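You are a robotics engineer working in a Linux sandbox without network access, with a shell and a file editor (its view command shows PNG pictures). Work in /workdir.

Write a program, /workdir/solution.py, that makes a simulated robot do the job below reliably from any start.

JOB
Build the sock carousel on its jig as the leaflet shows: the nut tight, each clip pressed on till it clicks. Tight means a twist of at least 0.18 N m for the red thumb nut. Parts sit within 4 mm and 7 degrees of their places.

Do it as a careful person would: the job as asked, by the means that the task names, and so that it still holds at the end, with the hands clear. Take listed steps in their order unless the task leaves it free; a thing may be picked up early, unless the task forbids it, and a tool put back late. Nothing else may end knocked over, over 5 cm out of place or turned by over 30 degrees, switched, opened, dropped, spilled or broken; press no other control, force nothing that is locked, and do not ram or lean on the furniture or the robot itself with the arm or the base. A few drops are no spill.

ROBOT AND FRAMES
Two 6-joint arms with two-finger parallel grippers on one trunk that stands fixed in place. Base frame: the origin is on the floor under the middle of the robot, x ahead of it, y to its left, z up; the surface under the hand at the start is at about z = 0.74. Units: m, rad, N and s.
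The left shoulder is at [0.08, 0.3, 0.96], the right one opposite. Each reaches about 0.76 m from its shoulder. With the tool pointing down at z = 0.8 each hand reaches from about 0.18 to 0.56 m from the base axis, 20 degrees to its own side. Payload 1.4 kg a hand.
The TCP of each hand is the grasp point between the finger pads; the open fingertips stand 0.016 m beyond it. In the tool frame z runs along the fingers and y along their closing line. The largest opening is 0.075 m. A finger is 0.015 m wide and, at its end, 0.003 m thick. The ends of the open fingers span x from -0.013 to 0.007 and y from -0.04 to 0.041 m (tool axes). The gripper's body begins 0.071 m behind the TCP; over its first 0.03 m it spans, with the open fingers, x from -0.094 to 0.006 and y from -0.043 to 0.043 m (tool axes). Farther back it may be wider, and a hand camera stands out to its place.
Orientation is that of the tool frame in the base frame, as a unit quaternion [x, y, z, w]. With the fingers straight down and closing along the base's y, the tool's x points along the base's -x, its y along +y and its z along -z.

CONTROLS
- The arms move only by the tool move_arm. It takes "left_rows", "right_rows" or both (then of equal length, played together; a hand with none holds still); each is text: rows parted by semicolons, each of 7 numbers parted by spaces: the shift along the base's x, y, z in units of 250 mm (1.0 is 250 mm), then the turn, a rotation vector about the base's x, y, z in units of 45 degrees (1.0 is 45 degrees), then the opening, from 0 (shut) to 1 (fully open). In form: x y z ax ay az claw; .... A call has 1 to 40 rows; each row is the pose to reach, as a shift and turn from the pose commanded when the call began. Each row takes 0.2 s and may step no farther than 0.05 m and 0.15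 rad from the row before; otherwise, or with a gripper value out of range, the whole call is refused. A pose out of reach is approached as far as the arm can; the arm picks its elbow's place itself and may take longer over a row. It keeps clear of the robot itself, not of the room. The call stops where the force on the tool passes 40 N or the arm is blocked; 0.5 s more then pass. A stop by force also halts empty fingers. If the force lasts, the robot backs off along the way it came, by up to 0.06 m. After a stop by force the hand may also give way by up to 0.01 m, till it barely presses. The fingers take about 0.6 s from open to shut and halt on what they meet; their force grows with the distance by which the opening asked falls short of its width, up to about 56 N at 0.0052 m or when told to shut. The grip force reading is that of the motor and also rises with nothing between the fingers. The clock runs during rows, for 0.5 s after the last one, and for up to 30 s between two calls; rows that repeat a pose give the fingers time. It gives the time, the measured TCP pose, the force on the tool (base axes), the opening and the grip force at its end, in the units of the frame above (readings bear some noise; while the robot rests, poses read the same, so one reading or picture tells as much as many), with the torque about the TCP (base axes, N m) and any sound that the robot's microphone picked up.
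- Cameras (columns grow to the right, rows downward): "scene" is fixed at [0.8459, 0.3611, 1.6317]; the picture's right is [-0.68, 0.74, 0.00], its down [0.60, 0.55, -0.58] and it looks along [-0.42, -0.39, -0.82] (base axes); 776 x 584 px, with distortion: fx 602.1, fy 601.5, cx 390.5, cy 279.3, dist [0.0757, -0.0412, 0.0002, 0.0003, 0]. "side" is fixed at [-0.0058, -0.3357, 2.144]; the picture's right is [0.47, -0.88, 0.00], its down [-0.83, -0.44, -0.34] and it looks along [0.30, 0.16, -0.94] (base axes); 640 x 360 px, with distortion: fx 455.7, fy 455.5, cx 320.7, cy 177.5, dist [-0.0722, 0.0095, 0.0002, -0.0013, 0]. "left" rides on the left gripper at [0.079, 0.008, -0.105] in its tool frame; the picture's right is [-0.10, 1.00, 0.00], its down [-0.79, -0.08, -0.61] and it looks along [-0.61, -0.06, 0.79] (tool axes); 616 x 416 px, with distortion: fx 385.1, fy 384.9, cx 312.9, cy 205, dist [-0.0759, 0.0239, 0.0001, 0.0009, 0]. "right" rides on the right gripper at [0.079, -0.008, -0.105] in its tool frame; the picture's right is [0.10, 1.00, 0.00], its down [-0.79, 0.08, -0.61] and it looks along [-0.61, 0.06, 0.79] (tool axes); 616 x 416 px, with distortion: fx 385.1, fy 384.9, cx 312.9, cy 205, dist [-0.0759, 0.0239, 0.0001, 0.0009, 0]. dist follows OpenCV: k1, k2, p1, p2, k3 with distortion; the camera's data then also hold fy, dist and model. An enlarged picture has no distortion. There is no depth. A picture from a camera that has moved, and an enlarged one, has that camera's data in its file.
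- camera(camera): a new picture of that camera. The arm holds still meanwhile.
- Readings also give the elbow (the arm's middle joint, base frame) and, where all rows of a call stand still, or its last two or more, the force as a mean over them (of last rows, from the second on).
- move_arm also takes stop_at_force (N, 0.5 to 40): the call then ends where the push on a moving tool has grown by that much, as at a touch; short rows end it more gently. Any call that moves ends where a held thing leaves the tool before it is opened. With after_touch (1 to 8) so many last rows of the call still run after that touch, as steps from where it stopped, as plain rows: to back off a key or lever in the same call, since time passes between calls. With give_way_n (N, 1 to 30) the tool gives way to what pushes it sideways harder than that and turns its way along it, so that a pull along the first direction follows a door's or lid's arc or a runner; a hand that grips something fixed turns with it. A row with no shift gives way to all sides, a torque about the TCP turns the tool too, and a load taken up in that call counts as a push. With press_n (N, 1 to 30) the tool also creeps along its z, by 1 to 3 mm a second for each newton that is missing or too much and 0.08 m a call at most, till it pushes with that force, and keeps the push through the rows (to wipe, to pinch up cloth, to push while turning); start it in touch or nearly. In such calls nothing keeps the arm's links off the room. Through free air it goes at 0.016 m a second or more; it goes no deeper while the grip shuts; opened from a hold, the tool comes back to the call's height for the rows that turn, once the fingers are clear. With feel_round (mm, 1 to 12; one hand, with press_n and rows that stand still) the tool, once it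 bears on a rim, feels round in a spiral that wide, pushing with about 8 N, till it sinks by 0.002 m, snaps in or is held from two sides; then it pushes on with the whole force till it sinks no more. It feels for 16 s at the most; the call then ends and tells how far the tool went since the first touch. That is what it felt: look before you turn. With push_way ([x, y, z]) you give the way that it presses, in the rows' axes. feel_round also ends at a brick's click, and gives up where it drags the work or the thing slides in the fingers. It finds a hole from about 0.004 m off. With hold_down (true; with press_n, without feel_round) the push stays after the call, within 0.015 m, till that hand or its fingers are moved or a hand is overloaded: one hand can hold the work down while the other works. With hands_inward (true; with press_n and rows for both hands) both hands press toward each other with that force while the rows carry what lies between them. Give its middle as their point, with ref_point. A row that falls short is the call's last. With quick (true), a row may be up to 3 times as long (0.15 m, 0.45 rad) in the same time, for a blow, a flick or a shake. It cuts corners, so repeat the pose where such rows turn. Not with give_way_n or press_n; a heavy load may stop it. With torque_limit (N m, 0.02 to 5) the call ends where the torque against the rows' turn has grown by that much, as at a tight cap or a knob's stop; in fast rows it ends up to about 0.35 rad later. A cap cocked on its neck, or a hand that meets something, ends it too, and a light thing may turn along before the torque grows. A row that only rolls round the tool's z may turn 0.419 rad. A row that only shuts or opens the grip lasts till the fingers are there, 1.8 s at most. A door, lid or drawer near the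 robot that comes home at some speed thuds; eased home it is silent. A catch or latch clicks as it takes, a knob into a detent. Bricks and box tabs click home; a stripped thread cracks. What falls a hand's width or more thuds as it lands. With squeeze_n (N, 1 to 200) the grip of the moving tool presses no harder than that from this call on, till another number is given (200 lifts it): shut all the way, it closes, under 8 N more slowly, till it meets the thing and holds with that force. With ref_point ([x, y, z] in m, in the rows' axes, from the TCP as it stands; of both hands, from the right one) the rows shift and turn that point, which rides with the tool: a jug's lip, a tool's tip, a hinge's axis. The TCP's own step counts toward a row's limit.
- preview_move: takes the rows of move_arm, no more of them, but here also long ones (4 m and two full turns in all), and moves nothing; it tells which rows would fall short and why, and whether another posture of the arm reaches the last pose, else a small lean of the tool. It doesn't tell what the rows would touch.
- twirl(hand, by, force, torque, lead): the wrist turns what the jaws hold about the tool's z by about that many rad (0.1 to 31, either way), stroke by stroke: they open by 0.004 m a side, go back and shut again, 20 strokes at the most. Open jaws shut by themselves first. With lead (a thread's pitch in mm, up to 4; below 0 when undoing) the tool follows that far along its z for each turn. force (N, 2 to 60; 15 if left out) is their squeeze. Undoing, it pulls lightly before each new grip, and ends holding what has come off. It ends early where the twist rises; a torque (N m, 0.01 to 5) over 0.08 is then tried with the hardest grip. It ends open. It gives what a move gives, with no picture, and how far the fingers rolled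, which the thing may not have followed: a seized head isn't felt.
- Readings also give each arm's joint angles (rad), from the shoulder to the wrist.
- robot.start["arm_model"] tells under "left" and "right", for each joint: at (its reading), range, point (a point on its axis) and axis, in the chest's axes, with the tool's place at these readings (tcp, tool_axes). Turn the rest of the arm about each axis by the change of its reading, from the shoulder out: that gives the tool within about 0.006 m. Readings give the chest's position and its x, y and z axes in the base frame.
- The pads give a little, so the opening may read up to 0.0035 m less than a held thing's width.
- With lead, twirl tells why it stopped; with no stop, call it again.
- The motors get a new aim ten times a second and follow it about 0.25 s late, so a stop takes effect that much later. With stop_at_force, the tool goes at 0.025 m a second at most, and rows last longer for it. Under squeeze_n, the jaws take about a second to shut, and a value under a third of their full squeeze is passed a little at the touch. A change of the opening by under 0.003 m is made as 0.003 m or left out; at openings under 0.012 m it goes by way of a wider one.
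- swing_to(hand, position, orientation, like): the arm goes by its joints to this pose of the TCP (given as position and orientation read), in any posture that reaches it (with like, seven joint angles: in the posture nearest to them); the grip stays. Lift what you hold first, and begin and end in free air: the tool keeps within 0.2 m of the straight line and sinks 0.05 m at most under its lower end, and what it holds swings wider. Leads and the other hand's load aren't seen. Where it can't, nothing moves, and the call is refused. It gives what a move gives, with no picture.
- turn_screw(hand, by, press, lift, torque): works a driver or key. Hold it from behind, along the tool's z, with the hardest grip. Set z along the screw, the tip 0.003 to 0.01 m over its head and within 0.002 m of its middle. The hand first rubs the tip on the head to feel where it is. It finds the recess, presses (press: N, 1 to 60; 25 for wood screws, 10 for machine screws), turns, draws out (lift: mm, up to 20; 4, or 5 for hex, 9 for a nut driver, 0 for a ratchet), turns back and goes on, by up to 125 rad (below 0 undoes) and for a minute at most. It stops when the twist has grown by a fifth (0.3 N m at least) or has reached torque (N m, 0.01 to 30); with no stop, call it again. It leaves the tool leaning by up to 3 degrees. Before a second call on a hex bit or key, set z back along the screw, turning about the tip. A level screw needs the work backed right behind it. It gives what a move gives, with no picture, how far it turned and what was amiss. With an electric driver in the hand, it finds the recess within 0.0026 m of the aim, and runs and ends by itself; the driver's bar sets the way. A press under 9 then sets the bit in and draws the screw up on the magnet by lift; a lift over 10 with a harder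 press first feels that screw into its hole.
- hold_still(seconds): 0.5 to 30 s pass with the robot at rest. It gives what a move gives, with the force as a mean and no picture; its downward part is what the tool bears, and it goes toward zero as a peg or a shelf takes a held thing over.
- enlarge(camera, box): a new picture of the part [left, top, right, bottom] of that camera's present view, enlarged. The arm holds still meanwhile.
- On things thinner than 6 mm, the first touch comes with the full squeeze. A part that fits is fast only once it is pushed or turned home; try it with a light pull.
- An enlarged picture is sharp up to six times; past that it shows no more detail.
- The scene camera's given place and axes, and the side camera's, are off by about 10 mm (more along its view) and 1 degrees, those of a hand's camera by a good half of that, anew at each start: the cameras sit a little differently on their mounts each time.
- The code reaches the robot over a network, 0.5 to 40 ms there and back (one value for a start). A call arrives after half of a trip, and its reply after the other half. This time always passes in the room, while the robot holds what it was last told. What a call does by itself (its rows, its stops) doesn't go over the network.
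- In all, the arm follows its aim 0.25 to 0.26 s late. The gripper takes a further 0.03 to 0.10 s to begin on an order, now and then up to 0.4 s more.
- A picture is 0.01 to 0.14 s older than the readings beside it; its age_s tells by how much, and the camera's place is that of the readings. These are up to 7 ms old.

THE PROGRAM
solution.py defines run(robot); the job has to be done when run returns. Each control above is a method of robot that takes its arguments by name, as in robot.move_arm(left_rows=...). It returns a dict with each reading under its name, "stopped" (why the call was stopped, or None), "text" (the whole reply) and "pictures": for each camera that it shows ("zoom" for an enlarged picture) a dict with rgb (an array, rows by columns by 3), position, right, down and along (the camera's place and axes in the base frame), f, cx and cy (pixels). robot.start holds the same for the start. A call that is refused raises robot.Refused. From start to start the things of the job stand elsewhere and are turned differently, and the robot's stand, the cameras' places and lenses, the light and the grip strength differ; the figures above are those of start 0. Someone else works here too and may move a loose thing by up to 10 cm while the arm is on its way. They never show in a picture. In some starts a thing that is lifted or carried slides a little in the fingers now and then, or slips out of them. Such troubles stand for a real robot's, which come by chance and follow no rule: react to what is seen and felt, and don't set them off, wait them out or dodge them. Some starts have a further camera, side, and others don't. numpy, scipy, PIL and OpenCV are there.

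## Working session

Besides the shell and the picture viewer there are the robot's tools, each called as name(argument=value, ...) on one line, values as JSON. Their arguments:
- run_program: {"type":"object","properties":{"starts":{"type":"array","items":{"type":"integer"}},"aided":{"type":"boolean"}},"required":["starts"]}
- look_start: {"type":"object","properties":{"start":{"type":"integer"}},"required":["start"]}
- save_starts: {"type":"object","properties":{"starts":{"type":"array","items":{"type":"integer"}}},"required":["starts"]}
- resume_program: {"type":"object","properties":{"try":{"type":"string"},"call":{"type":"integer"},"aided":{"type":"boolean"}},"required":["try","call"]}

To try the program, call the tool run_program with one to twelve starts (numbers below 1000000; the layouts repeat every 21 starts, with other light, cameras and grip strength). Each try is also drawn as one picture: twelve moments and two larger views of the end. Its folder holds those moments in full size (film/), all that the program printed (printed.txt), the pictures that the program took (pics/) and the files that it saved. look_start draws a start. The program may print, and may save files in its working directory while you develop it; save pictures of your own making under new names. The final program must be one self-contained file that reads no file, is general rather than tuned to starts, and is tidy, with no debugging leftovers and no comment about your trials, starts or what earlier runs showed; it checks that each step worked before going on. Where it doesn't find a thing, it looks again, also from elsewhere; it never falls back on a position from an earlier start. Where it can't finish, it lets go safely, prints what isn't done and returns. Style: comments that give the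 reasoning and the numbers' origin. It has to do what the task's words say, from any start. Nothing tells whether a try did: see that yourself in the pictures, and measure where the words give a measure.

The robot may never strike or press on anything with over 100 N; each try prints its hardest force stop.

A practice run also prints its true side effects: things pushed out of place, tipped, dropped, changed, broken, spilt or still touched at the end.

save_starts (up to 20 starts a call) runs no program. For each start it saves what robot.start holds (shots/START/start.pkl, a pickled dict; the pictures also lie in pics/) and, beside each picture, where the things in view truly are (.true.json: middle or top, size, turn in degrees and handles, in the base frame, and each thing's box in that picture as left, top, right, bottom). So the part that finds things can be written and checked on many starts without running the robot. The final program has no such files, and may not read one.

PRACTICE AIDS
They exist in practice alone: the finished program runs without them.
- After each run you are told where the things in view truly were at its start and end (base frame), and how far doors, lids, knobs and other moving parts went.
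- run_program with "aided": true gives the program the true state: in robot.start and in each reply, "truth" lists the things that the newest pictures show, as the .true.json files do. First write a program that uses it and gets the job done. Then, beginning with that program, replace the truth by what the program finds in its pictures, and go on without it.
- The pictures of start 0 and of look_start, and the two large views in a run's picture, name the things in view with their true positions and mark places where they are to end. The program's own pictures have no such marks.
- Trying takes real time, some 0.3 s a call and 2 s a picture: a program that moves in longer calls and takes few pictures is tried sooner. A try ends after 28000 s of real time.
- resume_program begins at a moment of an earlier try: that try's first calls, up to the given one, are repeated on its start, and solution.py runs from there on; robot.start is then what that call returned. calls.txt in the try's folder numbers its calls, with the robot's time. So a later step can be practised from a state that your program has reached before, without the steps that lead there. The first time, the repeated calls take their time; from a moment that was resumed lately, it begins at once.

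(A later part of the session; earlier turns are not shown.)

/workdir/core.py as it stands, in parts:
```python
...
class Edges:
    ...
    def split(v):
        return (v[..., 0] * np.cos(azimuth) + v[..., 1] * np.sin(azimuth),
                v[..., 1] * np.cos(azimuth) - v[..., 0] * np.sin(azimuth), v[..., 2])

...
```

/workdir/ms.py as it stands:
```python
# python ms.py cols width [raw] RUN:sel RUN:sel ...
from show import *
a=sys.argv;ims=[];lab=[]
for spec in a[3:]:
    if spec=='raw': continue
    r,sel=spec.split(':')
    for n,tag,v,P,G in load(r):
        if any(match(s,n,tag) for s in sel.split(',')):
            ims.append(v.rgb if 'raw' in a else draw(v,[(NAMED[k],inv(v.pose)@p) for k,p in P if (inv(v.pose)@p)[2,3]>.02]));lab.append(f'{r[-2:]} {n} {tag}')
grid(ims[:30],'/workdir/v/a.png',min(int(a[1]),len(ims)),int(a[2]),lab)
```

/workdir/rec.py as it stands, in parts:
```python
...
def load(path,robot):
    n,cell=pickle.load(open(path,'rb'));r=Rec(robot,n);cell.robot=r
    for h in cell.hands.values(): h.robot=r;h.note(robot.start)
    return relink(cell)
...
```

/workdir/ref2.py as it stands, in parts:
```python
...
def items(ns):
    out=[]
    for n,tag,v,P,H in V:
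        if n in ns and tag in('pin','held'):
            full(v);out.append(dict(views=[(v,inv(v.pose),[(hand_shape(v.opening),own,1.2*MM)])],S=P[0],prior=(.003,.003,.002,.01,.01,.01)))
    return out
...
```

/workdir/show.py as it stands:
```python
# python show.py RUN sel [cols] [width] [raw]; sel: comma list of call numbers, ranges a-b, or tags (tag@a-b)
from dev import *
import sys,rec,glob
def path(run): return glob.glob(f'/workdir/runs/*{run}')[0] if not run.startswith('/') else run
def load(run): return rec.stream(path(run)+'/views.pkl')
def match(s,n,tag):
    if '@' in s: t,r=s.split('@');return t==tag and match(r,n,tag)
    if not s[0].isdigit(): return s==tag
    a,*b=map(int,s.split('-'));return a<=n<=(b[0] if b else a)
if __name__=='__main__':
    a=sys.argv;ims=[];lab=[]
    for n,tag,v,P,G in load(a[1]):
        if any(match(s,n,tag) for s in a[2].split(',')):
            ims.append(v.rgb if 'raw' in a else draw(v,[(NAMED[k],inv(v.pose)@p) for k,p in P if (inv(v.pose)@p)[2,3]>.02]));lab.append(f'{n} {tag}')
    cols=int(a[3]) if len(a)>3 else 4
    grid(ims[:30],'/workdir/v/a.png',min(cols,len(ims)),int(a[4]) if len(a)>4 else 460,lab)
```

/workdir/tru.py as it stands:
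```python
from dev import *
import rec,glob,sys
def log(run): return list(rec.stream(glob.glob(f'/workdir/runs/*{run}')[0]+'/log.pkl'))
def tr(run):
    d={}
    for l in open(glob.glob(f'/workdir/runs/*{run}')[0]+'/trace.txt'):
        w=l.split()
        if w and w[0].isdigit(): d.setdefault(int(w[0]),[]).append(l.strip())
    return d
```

View /workdir/v/a.png

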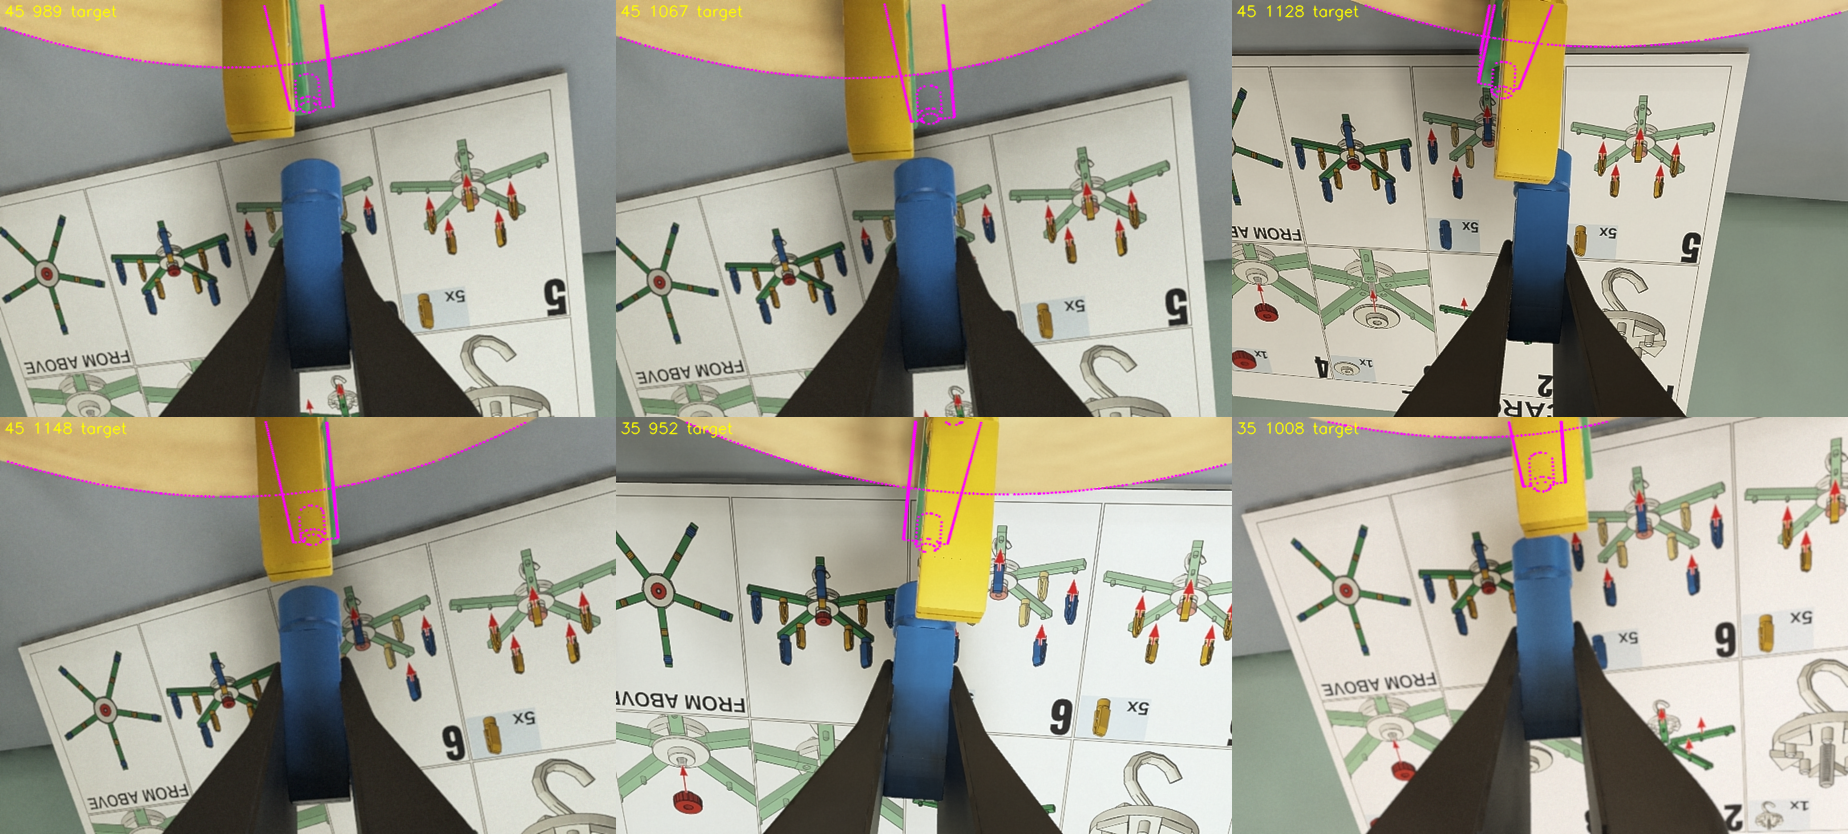

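```bash
cd /workdir; cat > tt.sh <<'E'
#!/bin/bash
awk -v a=$2 -v b=$3 '$1>=a && $1<=b' runs/*$1/trace.txt | cut -c1-150
E
chmod +x tt.sh; ./tt.sh 029_start38 774 831; cat > tv.py <<'E'
# truth of some things over calls: python tv.py RUN a b idx,idx
from tru import *
L=log(sys.argv[1]);a,b=map(int,sys.argv[2:4]);idx=[int(i) for i in sys.argv[4].split(',')];last=None
for n in range(a,min(b+1,len(L))):
    r=L[n-1][3];T=r.get('truth') or []
    s=' | '.join(f"{T[i]['name'][:5]} {np.round(np.array(T[i]['centre'])*1000).astype(int)} y{T[i].get('yaw')} t{T[i].get('tilt','')}" for i in idx if i<len(T))
    if s!=last: print(n,L[n-1][0][:6] if isinstance(L[n-1][0],str) else L[n-1][1][:6],s)
    last=s
E
OMP_NUM_THREADS=1 python - <<'E'
from tru import *
L=log('029_start38');print(type(L[790]),[type(x) for x in L[790]],L[790][:2]);print(L[790][3]['truth'][0]);print([t['name'] for t in L[790][3]['truth']])
E
```

```text
774 plan blue clip True 0.324 right [-30.   0.   0.] [ 0.   4.6 36.9] 0.031 [537.4 -51.5 848. ] [ 499.4 -119.6  831.2]
776 seen [0, 0, 0, 0, 3]
777 pin [52. 25.] 1.0 0.798 [535.  -50.9 851.5] 57.296
781 take [-0.   0.5  1.2 -2.9 -1.9  0.2] 0.014 55.6 [-0.7  0.   0.1]
785 held 0.46 0.46 [ 0.2 -0.3  1.2  0.4 -2.1  0.7] 13.8 0.08
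785 target 0.51 222 [-1.1  2.1 -0.5 -0.2 -0.2  1. ] [ 0.5 -3.3 -1.7]
786 tap [4.6 0. ] [ 5.9 -0.1] 2.325 3.5
787 tap [-1.8 -0.5] [ 3.6 -1. ] 2.302 2.9
788 tap [-1.8 -0.5] [ 1.5 -1.8] 2.307 2.5
789 tap [-1.8 -0.5] [ 0.3 -2.3] 2.399 3.1
790 tap [-1.8 -0.5] [-6.3 -4.5] -2.319 -0.2
791 more [-5.7 -4.2] -4.314 1.5
792 push [ 1.5  1.  -0.7  0.3 -0.4  0. ] [-0.5 -0.8  3.9] 13.8 
793 push [ 2.3  1.2 -1.1  0.3 -0.7  0. ] [-1.2 -0.7  5.6] 13.8 
794 push [ 3.8  1.4 -1.5  0.4 -1.1 -0. ] [-0.4  0.5  6.7] 13.8 
795 push [ 4.1  2.2 -1.7  0.3 -1.2  0. ] [-2.7 -1.5  8.8] 13.8 
796 push [ 4.5  2.6 -2.4  0.5 -1.6  0.1] [-3.  -1.1 10.3] 13.8 
797 push [ 4.7  2.6 -2.4  0.6 -1.6  0.1] [-3.8 -1.5 11.1] 13.8 
798 push [ 5.2  2.7 -2.7  0.4 -1.4  0.1] [-7.5 -2.9 12.3] 13.8 
799 push [ 5.4  2.8 -2.7  0.5 -1.4  0.1] [-4.6 -1.8 13.8] 13.8 
800 push [ 5.6  3.  -2.9  0.6 -1.5  0.1] [-4.7 -2.2 16.2] 13.8 
801 push [ 5.9  3.1 -3.2  0.7 -1.7  0.1] [-3.7 -1.4 18.2] 13.8 
802 push [ 6.3  3.1 -3.4  0.6 -1.8  0.1] [-6.  -2.4 20. ] 13.8 
803 push [ 6.4  3.2 -4.   0.6 -1.6  0.1] [-6.8 -3.3 22.1] 13.8 
805 TROUBLE the blue clip doesn't click
805 step fit 3 x blue clip sim 1142 wall 2517 cpu 91
807 held 0.43 0.43 [-0.1  0.2 -0.  -0.5 -0.4 -0.2] 13.8 0.08
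809 set [-1.2  0.2  3.3 -0.5 -0.3  0.3] 6.777 [-1.9  0.3  5.1]
812 plan blue clip True 0.819 right [-18.   0.   0.] [-2.6 -0.  37.7] 0.031 [ 380. -160.  768.] [ 501.3 -119.2  831.2]
814 seen [0, 0, 0, 0, 3]
815 pin [70. 14.] 1.0 1.0 [ 380.7 -159.9  768. ] 57.294
819 take [-1.  -1.9  0.2 -2.2  2.2 -2.1] 0.014 54.8 [ 0.1 -0.2  0.1]
824 held 0.55 0.55 [-0.6 -0.1 -0.2 -0.1 -1.9 -0.9] 13.9 0.08
824 target 0.45 118 [-0.8  3.3 -0.6  0.1 -1.5  8.1] [ 0.3 -3.5 -0.7]
824 TROUBLE a pose is out of reach
824 step fit 3 x blue clip sim 1165 wall 2552 cpu 92
826 held 0.47 0.54 [ 0.5 -0.  -0.5  0.2  0.6  0.3] 13.9 0.08
829 set [-0.   0.4  0.1  0.2 -0.2 -0. ] 3.569 [-0.9  1.2  1.6]
831 plan blue clip True 0.034 right [-18.   0.   0.] [ 0.   2.6 37.7] 0.031 [ 420. -560.  768.] [ 517.3 -114.7  831.2]
<class 'tuple'> [<class 'int'>, <class 'str'>, <class 'dict'>, <class 'dict'>] (791, 'move_arm')
{'name': 'carousel arm', 'centre': [0.539, 0.0, 0.83], 'size': [0.124, 0.014, 0.02], 'yaw': 0.0, 'tilt': 0, 'foot_top_z': [0.82, 0.84]}
['carousel arm', 'carousel arm', 'carousel arm', 'carousel arm', 'carousel arm', 'clamp disc', 'red thumb nut', 'yellow sock clip', 'yellow sock clip', 'yellow sock clip', 'yellow sock clip', 'yellow sock clip', 'blue sock clip', 'blue sock clip', 'blue sock clip', 'blue sock clip']
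```

```bash
cd /workdir; cat > tv.py <<'E'
# truth of things over calls, printed when they change: python tv.py RUN a b [name part] [min change mm]
from tru import *
L=log(sys.argv[1]);a,b=map(int,sys.argv[2:4]);key=sys.argv[4] if len(sys.argv)>4 else '';th=float(sys.argv[5]) if len(sys.argv)>5 else 2;last={}
for n,name,kw,r in L:
    if not a<=n<=b: continue
    out=[]
    for i,t in enumerate(r.get('truth') or []):
        if key not in t['name']: continue
        v=np.r_[np.array(t['centre'])*1000,t['yaw'],t['tilt']]
        if i not in last or np.abs(v-last[i]).max()>=th: last[i]=v;out.append(f"{i}{t['name'].split()[0][0]}:{','.join(str(int(round(x))) for x in v)}")
    if out: print(n,name[:4],' '.join(out))
E
OMP_NUM_THREADS=1 python tv.py 029_start38 774 831 "" 2 | cut -c1-220
```

```text
774 move 0c:538,-5,830,-4,0 1c:403,-44,830,-144,0 2c:485,-73,830,-74,0 3c:489,67,830,69,0 4c:404,43,830,143,0 5c:464,-1,838,-57,0 6r:463,-1,852,70,0 7y:406,42,856,143,0 8y:488,65,856,-110,0 9y:484,-71,856,-75,0 10y:404,-
782 move 14b:535,-53,882,-109,1
783 move 14b:501,-118,892,-75,0
784 move 14b:501,-121,885,-76,0
786 move 14b:507,-117,868,-74,1
787 move 0c:538,-2,830,-2,0 1c:404,-46,830,-143,0 2c:488,-72,830,-72,0 3c:487,69,830,71,0 4c:403,42,830,145,0 5c:464,-1,838,-55,0 6r:463,-1,852,72,0 7y:405,40,856,144,0 8y:487,66,856,-108,0 9y:487,-70,856,-73,0 10y:406,-
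788 move 13b:368,-76,860,38,0 14b:503,-118,868,-74,1
789 move 0c:539,0,830,0,0 1c:406,-48,830,-141,0 2c:491,-71,830,-70,0 3c:486,70,830,73,0 4c:403,40,830,147,0 5c:465,0,838,-53,0 6r:464,-1,852,74,0 7y:404,39,856,146,0 8y:485,67,856,-106,0 9y:490,-69,856,-71,0 10y:408,-46,
790 move 14b:495,-121,863,-74,2
791 move 14b:495,-120,860,-74,2
792 move 14b:497,-120,860,-73,1
794 move 2c:492,-70,830,-68,0 9y:491,-68,856,-69,0 14b:499,-119,860,-74,1
798 move 14b:501,-118,860,-73,1
800 move 2c:494,-69,830,-67,0 9y:493,-67,856,-68,0
803 move 14b:503,-117,860,-73,1
804 move 14b:501,-118,860,-73,0
805 move 14b:493,-121,874,-73,3
806 move 14b:383,-159,794,-149,2
808 move 14b:379,-162,769,-149,2
811 move 14b:378,-161,768,-149,0
820 move 14b:376,-160,804,-149,0
821 move 14b:499,-119,901,-74,1
822 move 14b:501,-122,898,-74,1
823 move 14b:500,-122,885,-73,1
825 move 14b:418,-556,785,-180,2
827 move 14b:419,-562,779,179,1
828 move 14b:417,-560,771,180,1
829 move 14b:418,-560,768,180,1
```

```bash
cd /workdir; OMP_NUM_THREADS=1 python tv.py 029_start37 430 1100 "yellow" 6 | cut -c1-220 | tail -12; ./tt.sh 029_start37 736 790 | grep -v " tap \| push "; ./tt.sh 029_start37 940 1033 | grep -v " tap \| push "
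```

```text
586 move 11y:260,80,746,62,93
595 move 11y:261,80,746,96,93
596 move 11y:258,81,783,84,93
597 move 11y:480,-102,949,112,7
598 move 11y:487,-103,867,110,1
600 move 11y:486,-101,851,111,0
601 move 11y:486,-101,844,111,0
612 move 11y:489,-101,879,110,0
613 move 11y:439,-85,889,67,1
614 move 11y:441,-84,881,67,0
616 move 11y:444,-84,864,68,1
623 move 11y:440,-84,857,68,1
736 held 0.45 0.51 [-1.1  0.2 -1.  -0.3 -1.1 -0.1] 13.9 0.08
736 target 0.48 88 [ 0.8  0.4  0.1 -0.2  0.2 -0.6] [ 1.1 -2.3 -3. ]
742   ! None snap
746 target 0.52 316 [-0.1 -0.2  0.3  0.  -0.8 -0.3] [ 0.9 -2.  -3.6]
746 after 1.0 1.0
746 step fit 4 x blue clip sim 1216 wall 2651 cpu 180
746 plan blue clip False 0.155 right [-24.   0.   0.] [-11.7  -0.   43.3] 0.031 [ 449.5 -449.6  761.7] [ 388.1 -234.3  820. ]
748 seen [0, 0, 0, 0, 4]
749 pin [57. 38. 30. 39.] 1.0 1.0 [ 450.8 -447.4  759.4] -2.555
753 take [  4.8  -1.    0.1  -9.5 -19.3   8. ] 0.014 53.4 [-1.4  0.5  2. ]
756 held 0.38 0.57 [ -8.4   0.4 -19.4   0.5 -23.2  -0.4] 13.9 0.023
757 TROUBLE the right arm can't reach a pose
757 step fit 4 x blue clip sim 1234 wall 2679 cpu 184
758   ! stopped in row 2 (right hand): the force on the tool changed by as much as was asked; the commanded pose now lies on the row's line, as far al
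762 seen [0, 0, 0, 0, 3]
764 seen [0, 0, 0, 0, 3]
766 seen [0, 0, 0, 0, 3]
769 seen [0, 0, 0, 0, 4]
769 plan blue clip False 0.197 right [-24.   0.   0.] [-11.7  -0.   43.3] 0.031 [ 396.6 -250.6  828.1] [ 399.8 -261.5  820. ]
772 seen [0, 0, 0, 0, 3]
772 plan blue clip False 0.223 right [-24.   0.   0.] [-11.7   0.   43.3] 0.031 [ 604.5 -454.7  747. ] [ 399.8 -261.5  820. ]
774 seen [0, 0, 0, 0, 3]
775 pin [62. 35. 29. 31.] 1.0 1.0 [ 605.  -452.7  747.9] -2.425
779 take [-1.4 -0.1 -0.2 -0.   5.8 -1.4] 0.014 53.3 [ 1.2  0.3 -0.4]
782 held 0.57 0.57 [-0.6  0.  -0.5  0.2  0.2  0.1] 13.9 0.063
785 set [-0.8  0.5 -1.2  0.3  0.2 -0.2] 3.483 [0.1 0.7 1.7]
787 plan blue clip True 0.037 right [0. 0. 0.] [ 0.5 -0.  38. ] 0.031 [ 399.8 -261.5  848. ] [ 445.4 -271.2  831.2]
790 seen [0, 0, 0, 0, 3]
943 target 0.61 329 [ 0.3  0.4 -0.1  0.8  1.1 -0.3] [-0.1 -2.  -2.2]
943 after 1.0 0.999
943 step fit 1 x blue clip sim 1473 wall 3155 cpu 207
943 plan blue clip False 1.139 right [6. 0. 0.] [-9.8  0.  11.9] 0.031 [ 378.1 -192.6  828.1] [286.  104.2 748.8]
946 seen [0, 0, 0, 0, 1]
947 pin [46. 28. 29. 24.] 1.0 0.981 [ 384.9 -197.1  838. ] 20.221
947 plan blue clip False 0.75 right [-18.   0.   0.] [-11.6   0.   42.3] 0.031 [ 384.9 -197.1  838. ] [ 399.8 -261.5  820. ]
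949 seen [0, 0, 0, 0, 1]
950 pin [51. 21. 49. 35.] 1.0 1.0 [ 386.8 -198.9  831.4] 10.716
950 plan blue clip False 0.915 right [12.  0.  0.] [-10.    0.   22.1] 0.027 [ 386.8 -198.9  831.4] [274.   64.2 748.8]
952 seen [0, 0, 0, 0, 1]
953 pin [54. 26. 37. 27.] 1.0 0.984 [ 386.3 -199.2  830.8] 6.337
953 plan blue clip False 0.423 right [12.  0.  8.] [-10.1   0.   24.9] 0.028 [ 386.3 -199.2  830.8] [ 275.8 -574.   748.8]
955 seen [0, 0, 0, 0, 1]
956 pin [44. 27. 57. 30.] 0.933 0.821 [ 388.5 -186.9  827.6] -1.04
956 plan blue clip False 1.627 right [30.  0.  0.] [10.7  0.  45.2] 0.023 [ 388.5 -186.9  827.6] [399.2 -39.7 820. ]
958 seen [0, 0, 0, 0, 1]
959 pin [52. 33. 44. 28.] 1.0 0.768 [ 390.9 -188.3  829.4] -10.156
959 plan blue clip False 1.185 right [30.  0.  0.] [10.7  0.  45.2] 0.027 [ 390.9 -188.3  829.4] [399.2 -39.7 820. ]
961 seen [0, 0, 0, 0, 1]
962 pin [35. 29. 47. 35.] 1.0 0.967 [ 384.3 -200.1  838.4] 21.983
962 plan blue clip False 0.509 right [24.  0.  0.] [-11.    0.   44.3] 0.027 [ 384.3 -200.1  838.4] [ 399.8 -261.5  820. ]
965 seen [0, 0, 0, 0, 1]
966 pin [54. 38. 55. 27.] 1.0 0.983 [ 387.7 -189.5  836.8] 18.655
968 seen [0, 0, 0, 0, 1]
969 pin [42. 33. 24. 26.] 1.0 0.983 [ 384.5 -197.2  838.1] 20.556
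969 plan blue clip False 0.634 right [-18.   0.   0.] [-11.6   0.   42.3] 0.027 [ 384.5 -197.2  838.1] [ 399.8 -261.5  820. ]
972 seen [0, 0, 0, 0, 1]
973 pin [49. 19. 60. 35.] 0.883 0.868 [ 389.5 -188.6  828.9] 3.22
975 seen [0, 0, 0, 0, 1]
976 pin [41. 22. 47. 26.] 1.0 0.95 [ 386.  -206.5  845.7] -13.781
976 TROUBLE no blue clip could be fetched
976 step fit 1 x blue clip sim 1627 wall 3442 cpu 335
976 plan blue clip False 0.95 left [-30.   0.   0.] [-11.5   0.   44.3] 0.027 [ 386.  -206.5  845.7] [362.2 -51.8 820. ]
979 seen [0, 0, 0, 0, 1]
980 pin [31.  9. 18. 18.] 1.0 0.474 [ 387.9 -212.   834.6] -26.359
980 plan blue clip False 0.553 right [36.  0.  0.] [-9.6 -0.  33.5] 0.027 [ 387.9 -212.   834.6] [ 355.8 -574.   748.8]
983 seen [0, 0, 0, 0, 1]
984 pin [48. 24. 36. 28.] 1.0 0.967 [ 385.1 -197.1  838.3] 21.226
984 plan blue clip False 1.783 right [30.  0.  0.] [-10.4   0.   38.5] 0.02 [ 385.1 -197.1  838.3] [ 362.8 -249.6  820. ]
987 seen [0, 0, 0, 0, 1]
988 pin [59. 38. 61. 34.] 0.933 0.98 [ 387.8 -189.7  836.4] 15.877
988 plan blue clip False 0.183 right [36.  0.  0.] [10.3  0.  46.1] 0.031 [ 387.8 -189.7  836.4] [399.2 -39.7 820. ]
991 seen [0, 0, 0, 0, 1]
992 pin [41. 32. 45. 24.] 1.0 0.994 [ 387.  -199.7  828. ] 1.94
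992 plan blue clip False 1.575 right [12.  0.  0.] [-10.    0.   22.1] 0.02 [ 387.  -199.7  828. ] [ 474.  -535.8  748.8]
994 seen [0, 0, 0, 0, 1]
995 pin [46. 21. 59. 32.] 0.9 0.852 [ 390.3 -185.4  827.8] -5.291
995 plan blue clip False 1.668 right [36.  0.  0.] [10.3  0.  46.1] 0.02 [ 390.3 -185.4  827.8] [399.2 -39.7 820. ]
997 seen [0, 0, 0, 0, 1]
998 pin [40. 26. 40. 46.] 0.933 0.947 [ 383.4 -198.4  833.4] -10.101
998 plan blue clip False 1.169 right [36.  0.  0.] [ 0.   8.5 18.8] 0.027 [ 383.4 -198.4  833.4] [ 246.  -584.2  748.5]
1000 seen [0, 0, 0, 0, 1]
1001 pin [31. 36. 31. 29.] 1.0 1.0 [ 386.1 -199.7  831.4] -14.208
1001 plan blue clip False 1.17 right [-6.  0.  0.] [-10.   -0.   24.1] 0.023 [ 386.1 -199.7  831.4] [286.  -24.2 748.8]
1004 seen [0, 0, 0, 0, 1]
1005 pin [45. 43. 33. 38.] 0.95 1.0 [ 386.9 -199.   843.5] 17.531
1005 plan blue clip False 0.348 right [24.  0.  0.] [-11.   -0.   44.3] 0.031 [ 386.9 -199.   843.5] [ 399.8 -261.5  820. ]
1007 seen [0, 0, 0, 0, 1]
1008 pin [46. 34. 54. 30.] 1.0 0.985 [ 388.3 -192.   837.3] 19.318
1008 plan blue clip False 0.257 right [48.  0.  0.] [10.1  0.  47.6] 0.031 [ 388.3 -192.   837.3] [399.2 -39.7 820. ]
1011 seen [0, 0, 0, 0, 1]
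1012 pin [63. 27. 46. 24.] 1.0 0.817 [ 390.4 -189.5  827.7] -4.371
1012 TROUBLE no blue clip could be fetched
1012 step fit 1 x blue clip sim 1768 wall 3751 cpu 432
1012 plan blue clip False 0.711 right [30.  0.  0.] [10.7  0.  45.2] 0.031 [ 390.4 -189.5  827.7] [ 515.9 -199.4  820. ]
1014 seen [0, 0, 0, 0, 1]
1015 pin [40. 27. 43. 37.] 1.0 1.0 [ 387.1 -198.   829.9] -6.199
1015 plan blue clip False 1.889 right [-18.   0.   0.] [-10.5   0.   22. ] 0.02 [ 387.1 -198.   829.9] [395.8  66.  748.8]
1018 seen [0, 0, 0, 0, 1]
1019 pin [44. 21. 38. 21.] 0.983 0.724 [ 386.6 -197.5  837.8] 17.763
1019 plan blue clip False 0.98 right [24.  0.  0.] [-10.7  -0.   37.6] 0.027 [ 386.6 -197.5  837.8] [ 399.8 -261.5  820. ]
1021 seen [0, 0, 0, 0, 1]
1022 pin [54. 40. 54. 29.] 1.0 0.983 [ 386.5 -197.1  836.8] 15.895
1026 take [-1.9  0.  -3.   5.8  5.8  1.4] 0.014 52.4 [3.7 1.2 5.6]
1029 held 0.54 0.54 [ 0.8  0.2  0.1 -1.9  1.7 -0.1] 14.3 -0.034
1031 set [ 2.8  1.  -0.3  0.8 -0.6  0.4] 3.246 [-0.4  0.7  2.5]
1033 plan blue clip True 0.03 right [-18.   0.   0.] [-2.6  0.  37.7] 0.031 [ 399.8 -261.5  848. ] [ 538.7 -155.1  831.2]
```

```bash
cd /workdir; ls runs/029_start37 runs/029_start37/film | head -60; OMP_NUM_THREADS=1 python tv.py 029_start37 0 1200 "yellow" 25 | cut -c1-220 | tail -42; cat runs/029_start37/printed.txt | tail -5
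```

```text
runs/029_start37:
calls.txt
end.pkl
film
film.png
log.pkl
pics
printed.txt
solution.py
state0.pkl
state1012.pkl
state133.pkl
state152.pkl
state184.pkl
state206.pkl
state227.pkl
state254.pkl
state346.pkl
state398.pkl
state435.pkl
state477.pkl
state555.pkl
state634.pkl
state718.pkl
state746.pkl
state757.pkl
state823.pkl
state885.pkl
state943.pkl
state976.pkl
state99.pkl
trace.txt
trouble1012.pkl
trouble718.pkl
trouble757.pkl
trouble976.pkl
views.pkl

runs/029_start37/film:
00_0s.png
01_51s.png
02_101s.png
03_171s.png
04_268s.png
05_416s.png
06_666s.png
07_832s.png
08_1035s.png
09_1277s.png
10_1590s.png
11_1884s.png
362 move 10y:260,-81,746,89,93
371 move 10y:259,-81,785,108,93
372 move 10y:491,-201,871,-127,2
376 move 10y:484,-200,844,-127,1
385 move 10y:481,-201,876,-127,1
386 move 10y:359,-106,890,-41,0
389 move 10y:361,-105,864,-41,0
405 move 8y:528,-303,780,-69,93
406 move 8y:501,-208,940,-132,11
407 move 8y:487,-202,869,-127,2
411 move 8y:487,-200,844,-126,3
421 move 8y:488,-200,881,-126,1
422 move 8y:430,-220,893,104,2
426 move 8y:435,-221,864,103,3
448 move 7y:322,-419,795,117,93
449 move 7y:362,-250,867,-103,3
464 move 7y:353,-193,890,33,1
468 move 7y:356,-190,864,34,0
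486 move 9y:279,-279,746,19,93
497 move 9y:275,-278,783,18,95
498 move 9y:348,-113,931,-138,94
499 move 9y:341,120,765,-133,93
501 move 9y:338,120,748,-83,92
504 move 9y:338,121,746,-119,93
516 move 9y:337,120,784,-102,92
517 move 9y:487,-106,870,111,2
520 move 9y:486,-102,844,111,2
532 move 9y:482,-104,881,114,1
533 move 9y:485,-150,894,0,2
537 move 9y:490,-154,864,-3,1
556 move 9y:577,-214,801,-102,19
559 move 9y:548,-248,746,-96,93
579 move 11y:602,-204,747,-134,92
580 move 11y:600,-204,781,-132,92
581 move 11y:264,81,769,117,91
586 move 11y:260,80,746,62,93
595 move 11y:261,80,746,96,93
596 move 11y:258,81,783,84,93
597 move 11y:480,-102,949,112,7
598 move 11y:487,-103,867,110,1
613 move 11y:439,-85,889,67,1
616 move 11y:444,-84,864,68,1
[5, 1, 1, 5, 5] 1093 calls, wall 4032 cpu 460 ["718 the blue clip doesn't go on", "757 the right arm can't reach a pose", '976 no blue clip could be fetched', '1012 no blue clip could be fetched']
```

```bash
cd /workdir; ./tt.sh 029_start37 532 562; OMP_NUM_THREADS=1 python tv.py 029_start37 535 560 "" 1 | grep -o "^[0-9]* ....\| 9y[^ ]*\| [0-4]c[^ ]*" | tr '\n' ' ' | sed 's/ \([0-9]\{3\}\) /\n\1 /g' | cut -c1-200;  OMP_NUM_THREADS=1 python ms.py 2 616 029_start37:target@536,target@553-556
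```

```text
536 held 0.31 0.54 [-1.4 -0.1 -1.3 -0.5 -0.8 -1.6] 12.1 0.08
536 target 0.66 137 [ 0.8  0.6 -0.1  0.7 -0.4 -0.4] [-0.4 -1.8 -2.9]
537 tap [3.6 0. ] [4.1 1.6] 1.346 0.6
538 more [4.3 1.4] 0.947 4.1
539 tap [-0.5  0. ] [-0.6 -0.1] 1.125 3.3
540 tap [-0.8  0. ] [-1.2 -0.4] 1.133 4.4
541 tap [-0.2  0.2] [0.  0.1] -2.696 -1.3
542 more [1.  0.3] -3.477 -1.1
543 push [ 0.2  0.1 -2.2  0.   0.1  0.1] [2.2 0.6 3.9] 12.1 
544 push [ 0.2  0.1 -2.9  0.1 -0.1  0.1] [5.  2.  6.1] 12.1 
545 push [ 0.3  0.  -3.4  0.2 -0.6  0. ] [2.3 1.2 8.7] 12.1 
546 push [ 0.4 -0.  -3.7  0.3 -0.7  0. ] [ 3.4  2.4 11.4] 12.1 
547 push [ 0.3 -0.3 -4.   0.2 -0.7  0. ] [ 1.1  1.3 12.1] 12.1 
548 push [ 0.2 -0.  -4.4  0.3 -0.6  0. ] [-1.5 -0.2 13.4] 12.1 
549 push [ 0.2  0.1 -4.7  0.3 -0.5 -0. ] [-3.1 -0.4 13.3] 12.1 
550   ! None snap
550 push [ 0.  -0.1 -6.   0.2 -0.3  0. ] [-4.4 -1.  15.4] 12.1 snap
555 target 0.62 360 [ 0.6  1.2 -0.3 -0.  -0.2  0. ] [ 0.3 -2.1 -3.3]
555 after 1.0 1.0
555 step fit 1 x yellow clip sim 939 wall 2111 cpu 138
556   ! None pop
557 seen [0, 0, 0, 2, 5]
558 pin [63. 28. 38. 23.] 1.0 1.0 [ 604.7 -203.3  749.9] -2.625
558 plan yellow clip False 0.042 right [12.  0.  0.] [-12.2  -0.   30.6] 0.028 [ 574.3 -227.6  746.1] [288.3 100.3 747.1]
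560 seen [0, 0, 0, 1, 5]
560 plan yellow clip False 0.552 right [-12. -30.   8.] [-12.    0.   21.3] 0.039 [ 604.7 -203.3  749.9] [356.5  40.  747.1]
562 seen [0, 0, 0, 0, 5]
535 move  0c:488,-155,830,-3,0  1c:353,-192,830,-146,0  2c:356,-104,830,140,0  3c:433,-223,830,-76,0  4c:441,-82,830,68,0  9y:485,-156,881,-1,1
537 move  9y:490,-154,864,-3,1
539 move  9y:485,-156,864,-3,2
540 move  0c:489,-155,830,-3,0  9y:485,-157,864,-3,2
541 move  0c:488,-156,830,-3,0  3c:432,-223,830,-76,0  4c:441,-83,830,68,0  9y:486,-156,860,-3,1
542 move  9y:487,-156,859,-3,1
543 move  3c:433,-223,830,-76,0  9y:487,-156,857,-3,1
544 move  4c:442,-83,830,68,0
545 move  0c:489,-156,830,-3,0
547 move
549 move  9y:487,-156,856,-3,1
550 move  1c:353,-193,830,-146,0
551 move  4c:441,-83,830,68,0
553 move  9y:486,-156,856,-3,0
556 move  0c:488,-156,830,-3,0  2c:356,-105,830,141,0  9y:577,-214,801,-102,19
559 move  9y:548,-248,746,-96,93 
```

View /workdir/v/a.png

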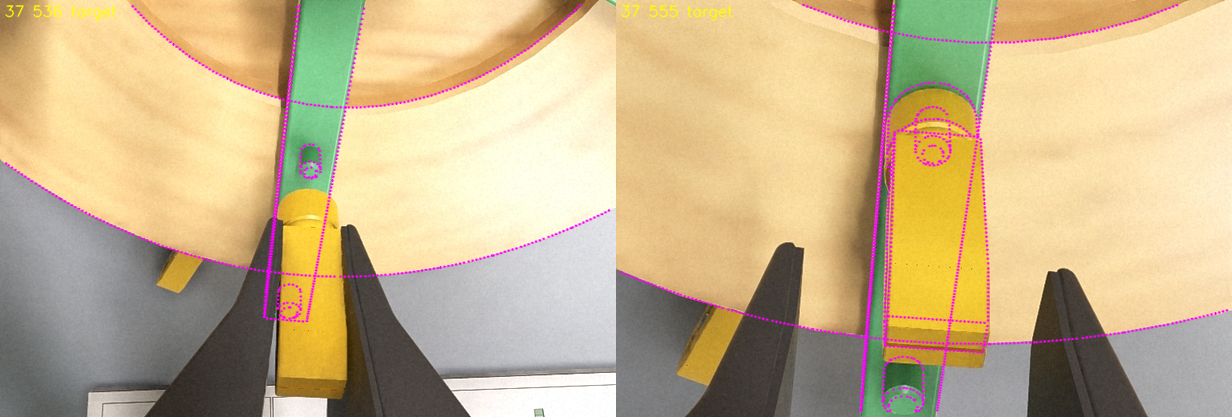

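```bash
cd /workdir; OMP_NUM_THREADS=1 python - <<'E'
from tru import *
L={x[0]:x for x in log('029_start37')}
for n in range(551,558):
    x=L[n];r=x[3]
    print(n,x[1],{k:(v[:400] if isinstance(v,str) else v) for k,v in x[2].items()});print('    ',np.array(r['right_position'])*1000 if 'right_position' in r else '',r.get('right_grip_width'),r.get('heard'),r.get('time'))
c=rec.load('runs/029_start37/state555.pkl',None) if 0 else None
E
cat rec.py; grep -h "pop" runs/02[79]*/trace.txt | head
```

```text
551 move_arm {'right_rows': '0.001380 -0.000051 0.056016 0.005777 -0.014055 0.000624 0.000000; 0.002759 -0.000101 0.112031 0.011554 -0.028110 0.001249 0.000000; 0.004139 -0.000152 0.168047 0.017330 -0.042165 0.001873 0.000000'}
     [ 485.1 -153.4  859.8] 0.0121 None 935.6
552 move_arm {'right_rows': '0.000000 0.000000 0.012016 0.000000 0.000000 0.000000 0.000000'}
     [ 484.9 -153.   859.7] 0.0121 None 936.3
553 move_arm {'right_rows': '0.000000 0.000000 0.000000 0.000000 0.000000 0.000000 0.366667'}
     [ 485.1 -153.   860. ] 0.0279 None 937.7
554 move_arm {'right_rows': '-0.006573 0.002386 0.053273 -0.000004 -0.000114 0.001658 0.366667; -0.013145 0.004773 0.106546 -0.000007 -0.000228 0.003316 0.366667; -0.019718 0.007159 0.159818 -0.000011 -0.000342 0.004974 0.366667'}
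     [ 481.7 -153.7  891.4] 0.0279 None 938.8
555 enlarge {'camera': 'right', 'box': [219, 92, 423, 230]}
      None None None
556 move_arm {'right_rows': '-0.045390 -0.014733 0.089973 0.006562 -0.020217 0.000000 0.000000; -0.102360 -0.043498 0.203511 0.065561 -0.031701 -0.162985 0.000000; -0.078549 -0.048239 0.193732 0.113267 -0.010661 -0.326403 0.000000; -0.052333 -0.054786 0.185240 0.159519 0.012589 -0.490184 0.000000; -0.023859 -0.063542 0.177887 0.204305 0.038076 -0.654260 0.000000; 0.006670 -0.074881 0.171507 0.247604 0.065843 -0.818564 0.00000'}
     [ 578.1 -223.2  837.4] 0.0109 pop 949.0
557 camera {'camera': 'right'}
      None None None
# dev only: records calls, lets a state be saved and resumed
import pickle,time,numpy as np,copy,cv2
class Rec:
    def __init__(s,robot,n=0): s.r=robot;s.n=n;s.start=robot.start;s.Refused=robot.Refused;s.t0=time.time();s.f=open('log.pkl','wb');s.note=None;s.time=0
    def __getattr__(s,name):
        if name.startswith('__') or name in('r','n','log'): raise AttributeError(name)
        f=getattr(s.r,name)
        def g(**kw):
            out=f(**kw);s.n+=1;s.time=out.get('time',s.time)
            pickle.dump((s.n,name,kw,{k:v for k,v in out.items() if k!='pictures'}),s.f);s.f.flush()
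            if s.note and (out.get('stopped') or out.get('heard')): s.note(s.n,'  !',out.get('stopped'),out.get('heard'))
            return out
        return g
def stream(path):
    with open(path,'rb') as f:
        while True:
            try: yield pickle.load(f)
            except (EOFError,pickle.UnpicklingError): return
def slim(v):
    v=copy.copy(v);v.tones=None;v.known_slopes={};return v
def save(cell,path):
    r=cell.robot;cell.robot=None
    for h in cell.hands.values(): h.robot=None;h.reply={k:v for k,v in h.reply.items() if k!='pictures'}
    pickle.dump((r.n,cell),open(path,'wb'));cell.robot=r
    for h in cell.hands.values(): h.robot=r
def relink(cell):
    import core
    for p in cell.parts: p.kind=next(k for k in core.KINDS if k.name==p.kind.name)
    for k,v in dict(last_laid=None,shunned=[],attempt=None,surveyed=True,hub=cell.jig,tight=False,fumbles=0,turned=0.0).items(): cell.__dict__.setdefault(k,v)
    return cell
def load(path,robot):
    n,cell=pickle.load(open(path,'rb'));r=Rec(robot,n);cell.robot=r
    for h in cell.hands.values(): h.robot=r;h.note(robot.start)
    return relink(cell)
def state(path): return relink(pickle.load(open(path,'rb'))[1])
556   ! None pop
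924   ! None pop
962   ! None pop
```

```bash
cd /workdir; ./tt.sh 029_start42 900 926 ; OMP_NUM_THREADS=1 python tv.py 029_start42 905 930 "" 2 | cut -c1-260;  OMP_NUM_THREADS=1 python - <<'E'
from tru import *
L={x[0]:x for x in log('029_start42')}
for n in range(918,926):
    x=L[n];r=x[3]
    print(n,x[1],{k:(v[-75:] if isinstance(v,str) else v) for k,v in x[2].items()},np.array(r['right_position'])*1000 if 'right_position' in r else '',r.get('right_grip_width'),r.get('heard'),r.get('time'))
E
OMP_NUM_THREADS=1 python ms.py 3 616 029_start42:target@902,target@923-926,held@902
```

```text
902 held 0.7 0.7 [ 0.1  0.1 -0.   0.  -0.  -0.1] 14.0 0.08
902 target 0.38 74 [0.5 0.7 0.2 0.3 1.3 0.2] [ 0.5 -2.4 -2.5]
903 tap [-2.2 -4. ] [-3.4 -0.9] 1.129 1.9
904 tap [-0.2 -0.8] [-1.5  0.3] 0.721 1.9
905 tap [-0.2 -0.8] [-1.8  0.7] 0.723 3.5
906 tap [-0.2 -0.8] [-0.7  1.4] 0.443 1.8
907 tap [-0.2 -0.8] [-0.3  1.7] -0.261 2.6
908 more [-0.6  1.3] -5.726 2.4
909 push [ 0.7  0.2 -0.2  0.2 -0.3  0. ] [5.1 4.2 4.6] 14.0 
910 push [ 1.   0.2 -1.1  0.5 -0.6  0. ] [-5.8 -2.6  5.2] 14.0 
911 push [ 1.3  0.3 -1.4  0.5 -0.6 -0. ] [-5.7 -3.4  5.4] 14.0 
912 push [ 0.9  0.4 -1.9  0.4 -0.2  0. ] [-5.9 -4.2  7. ] 14.0 
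913 push [ 1.1  0.6 -2.2  0.5 -0.4 -0. ] [-5.9 -4.   6.5] 14.0 
914 push [ 1.6  0.6 -2.1  0.5 -0.6 -0.1] [ 0.2 -0.9 11.7] 14.0 
915 push [ 1.7  0.5 -2.4  0.5 -0.6 -0.1] [-2.2 -2.2 13.3] 14.0 
916 push [ 1.8  0.6 -2.6  0.5 -0.6 -0.1] [-2.8 -2.6 13.4] 14.0 
917 push [ 1.5  0.5 -3.6  0.5 -0.4 -0.1] [-3.8 -3.1 16.8] 14.0 
918 push [ 1.5  0.8 -3.6  0.5 -0.4 -0.1] [-5.7 -4.5 16.3] 14.0 
919   ! None snap
919 push [ 1.4  0.7 -4.7  0.5 -0.3 -0.1] [-4.6 -3.8 17.9] 14.0 snap
924 target 0.51 122 [ 0.3  1.2  0.5  0.7  2.2 -0.4] [ 0.8 -1.1 -2.4]
924 after 1.0 0.077
924 seen [0, 0, 0, 0, 0]
924 TROUBLE the blue clip didn't stay on its peg
924 step fit 2 x blue clip sim 1252 wall 2786 cpu 86
905 move 0c:490,-28,830,70,0 1c:538,-104,830,-5,0 2c:403,-140,830,-146,0 3c:405,-53,830,143,0 4c:483,-170,830,-76,0 5c:464,-99,838,114,0 6r:465,-98,852,169,0 7y:407,-55,856,-36,0 8y:490,-30,856,-111,0 9y:405,-139,856,34,0 10y:536,-103,856,175,0 11y:482,-168,85
906 move 12b:506,18,868,-109,1
908 move 12b:505,17,861,-109,1
913 move 12b:507,18,861,-110,1
915 move 13b:496,-215,860,-76,0
917 move 1c:539,-102,830,-4,0
919 move 11y:484,-167,856,105,0
928 move 0c:494,-31,830,66,0 1c:537,-108,830,-7,0 2c:401,-139,830,-148,0 3c:406,-52,830,141,0 4c:479,-172,830,-78,0 5c:464,-100,838,112,0 6r:464,-100,852,167,0 7y:408,-54,856,-38,0 8y:493,-33,856,-114,0 9y:403,-138,856,32,0 10y:535,-107,856,173,0 11y:479,-169,
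918 move_arm {'right_rows': '.000000; -0.003717 -0.001223 -0.024000 -0.006148 0.005853 0.000851 0.000000'} [503.5  13.6 865.4] 0.014 None 1246.3
919 move_arm {'right_rows': '.000000; -0.003683 -0.001925 -0.024000 -0.007116 0.005430 0.001738 0.000000'} [503.2  13.7 864.3] 0.014 snap 1247.3
920 move_arm {'right_rows': ' 0.000000; 0.031813 0.011301 0.245257 0.063436 -0.063179 -0.005311 0.000000'} [503.6  13.  867.2] 0.014 None 1248.8
921 move_arm {'right_rows': '0.000000 0.000000 0.010504 0.000000 0.000000 0.000000 0.000000'} [504.3  12.2 867.4] 0.014 None 1249.5
922 move_arm {'right_rows': '0.000000 0.000000 0.000000 0.000000 0.000000 0.000000 0.414667'} [502.2   9.6 863.1] 0.0311 None 1250.5
923 move_arm {'right_rows': ' 0.414667; -0.025621 -0.072327 0.141592 0.001741 0.001056 0.001008 0.414667'} [495.2  -8.2 891.9] 0.0311 None 1251.6
924 enlarge {'camera': 'right', 'box': [161, 73, 421, 248]}  None None None
925 move_arm {'right_rows': '.414667; -0.968724 -1.695406 0.639671 -0.101246 0.154473 -2.254436 0.414667'} [ 254.9 -434.5 1057.9] 0.0311 None 1256.1
```

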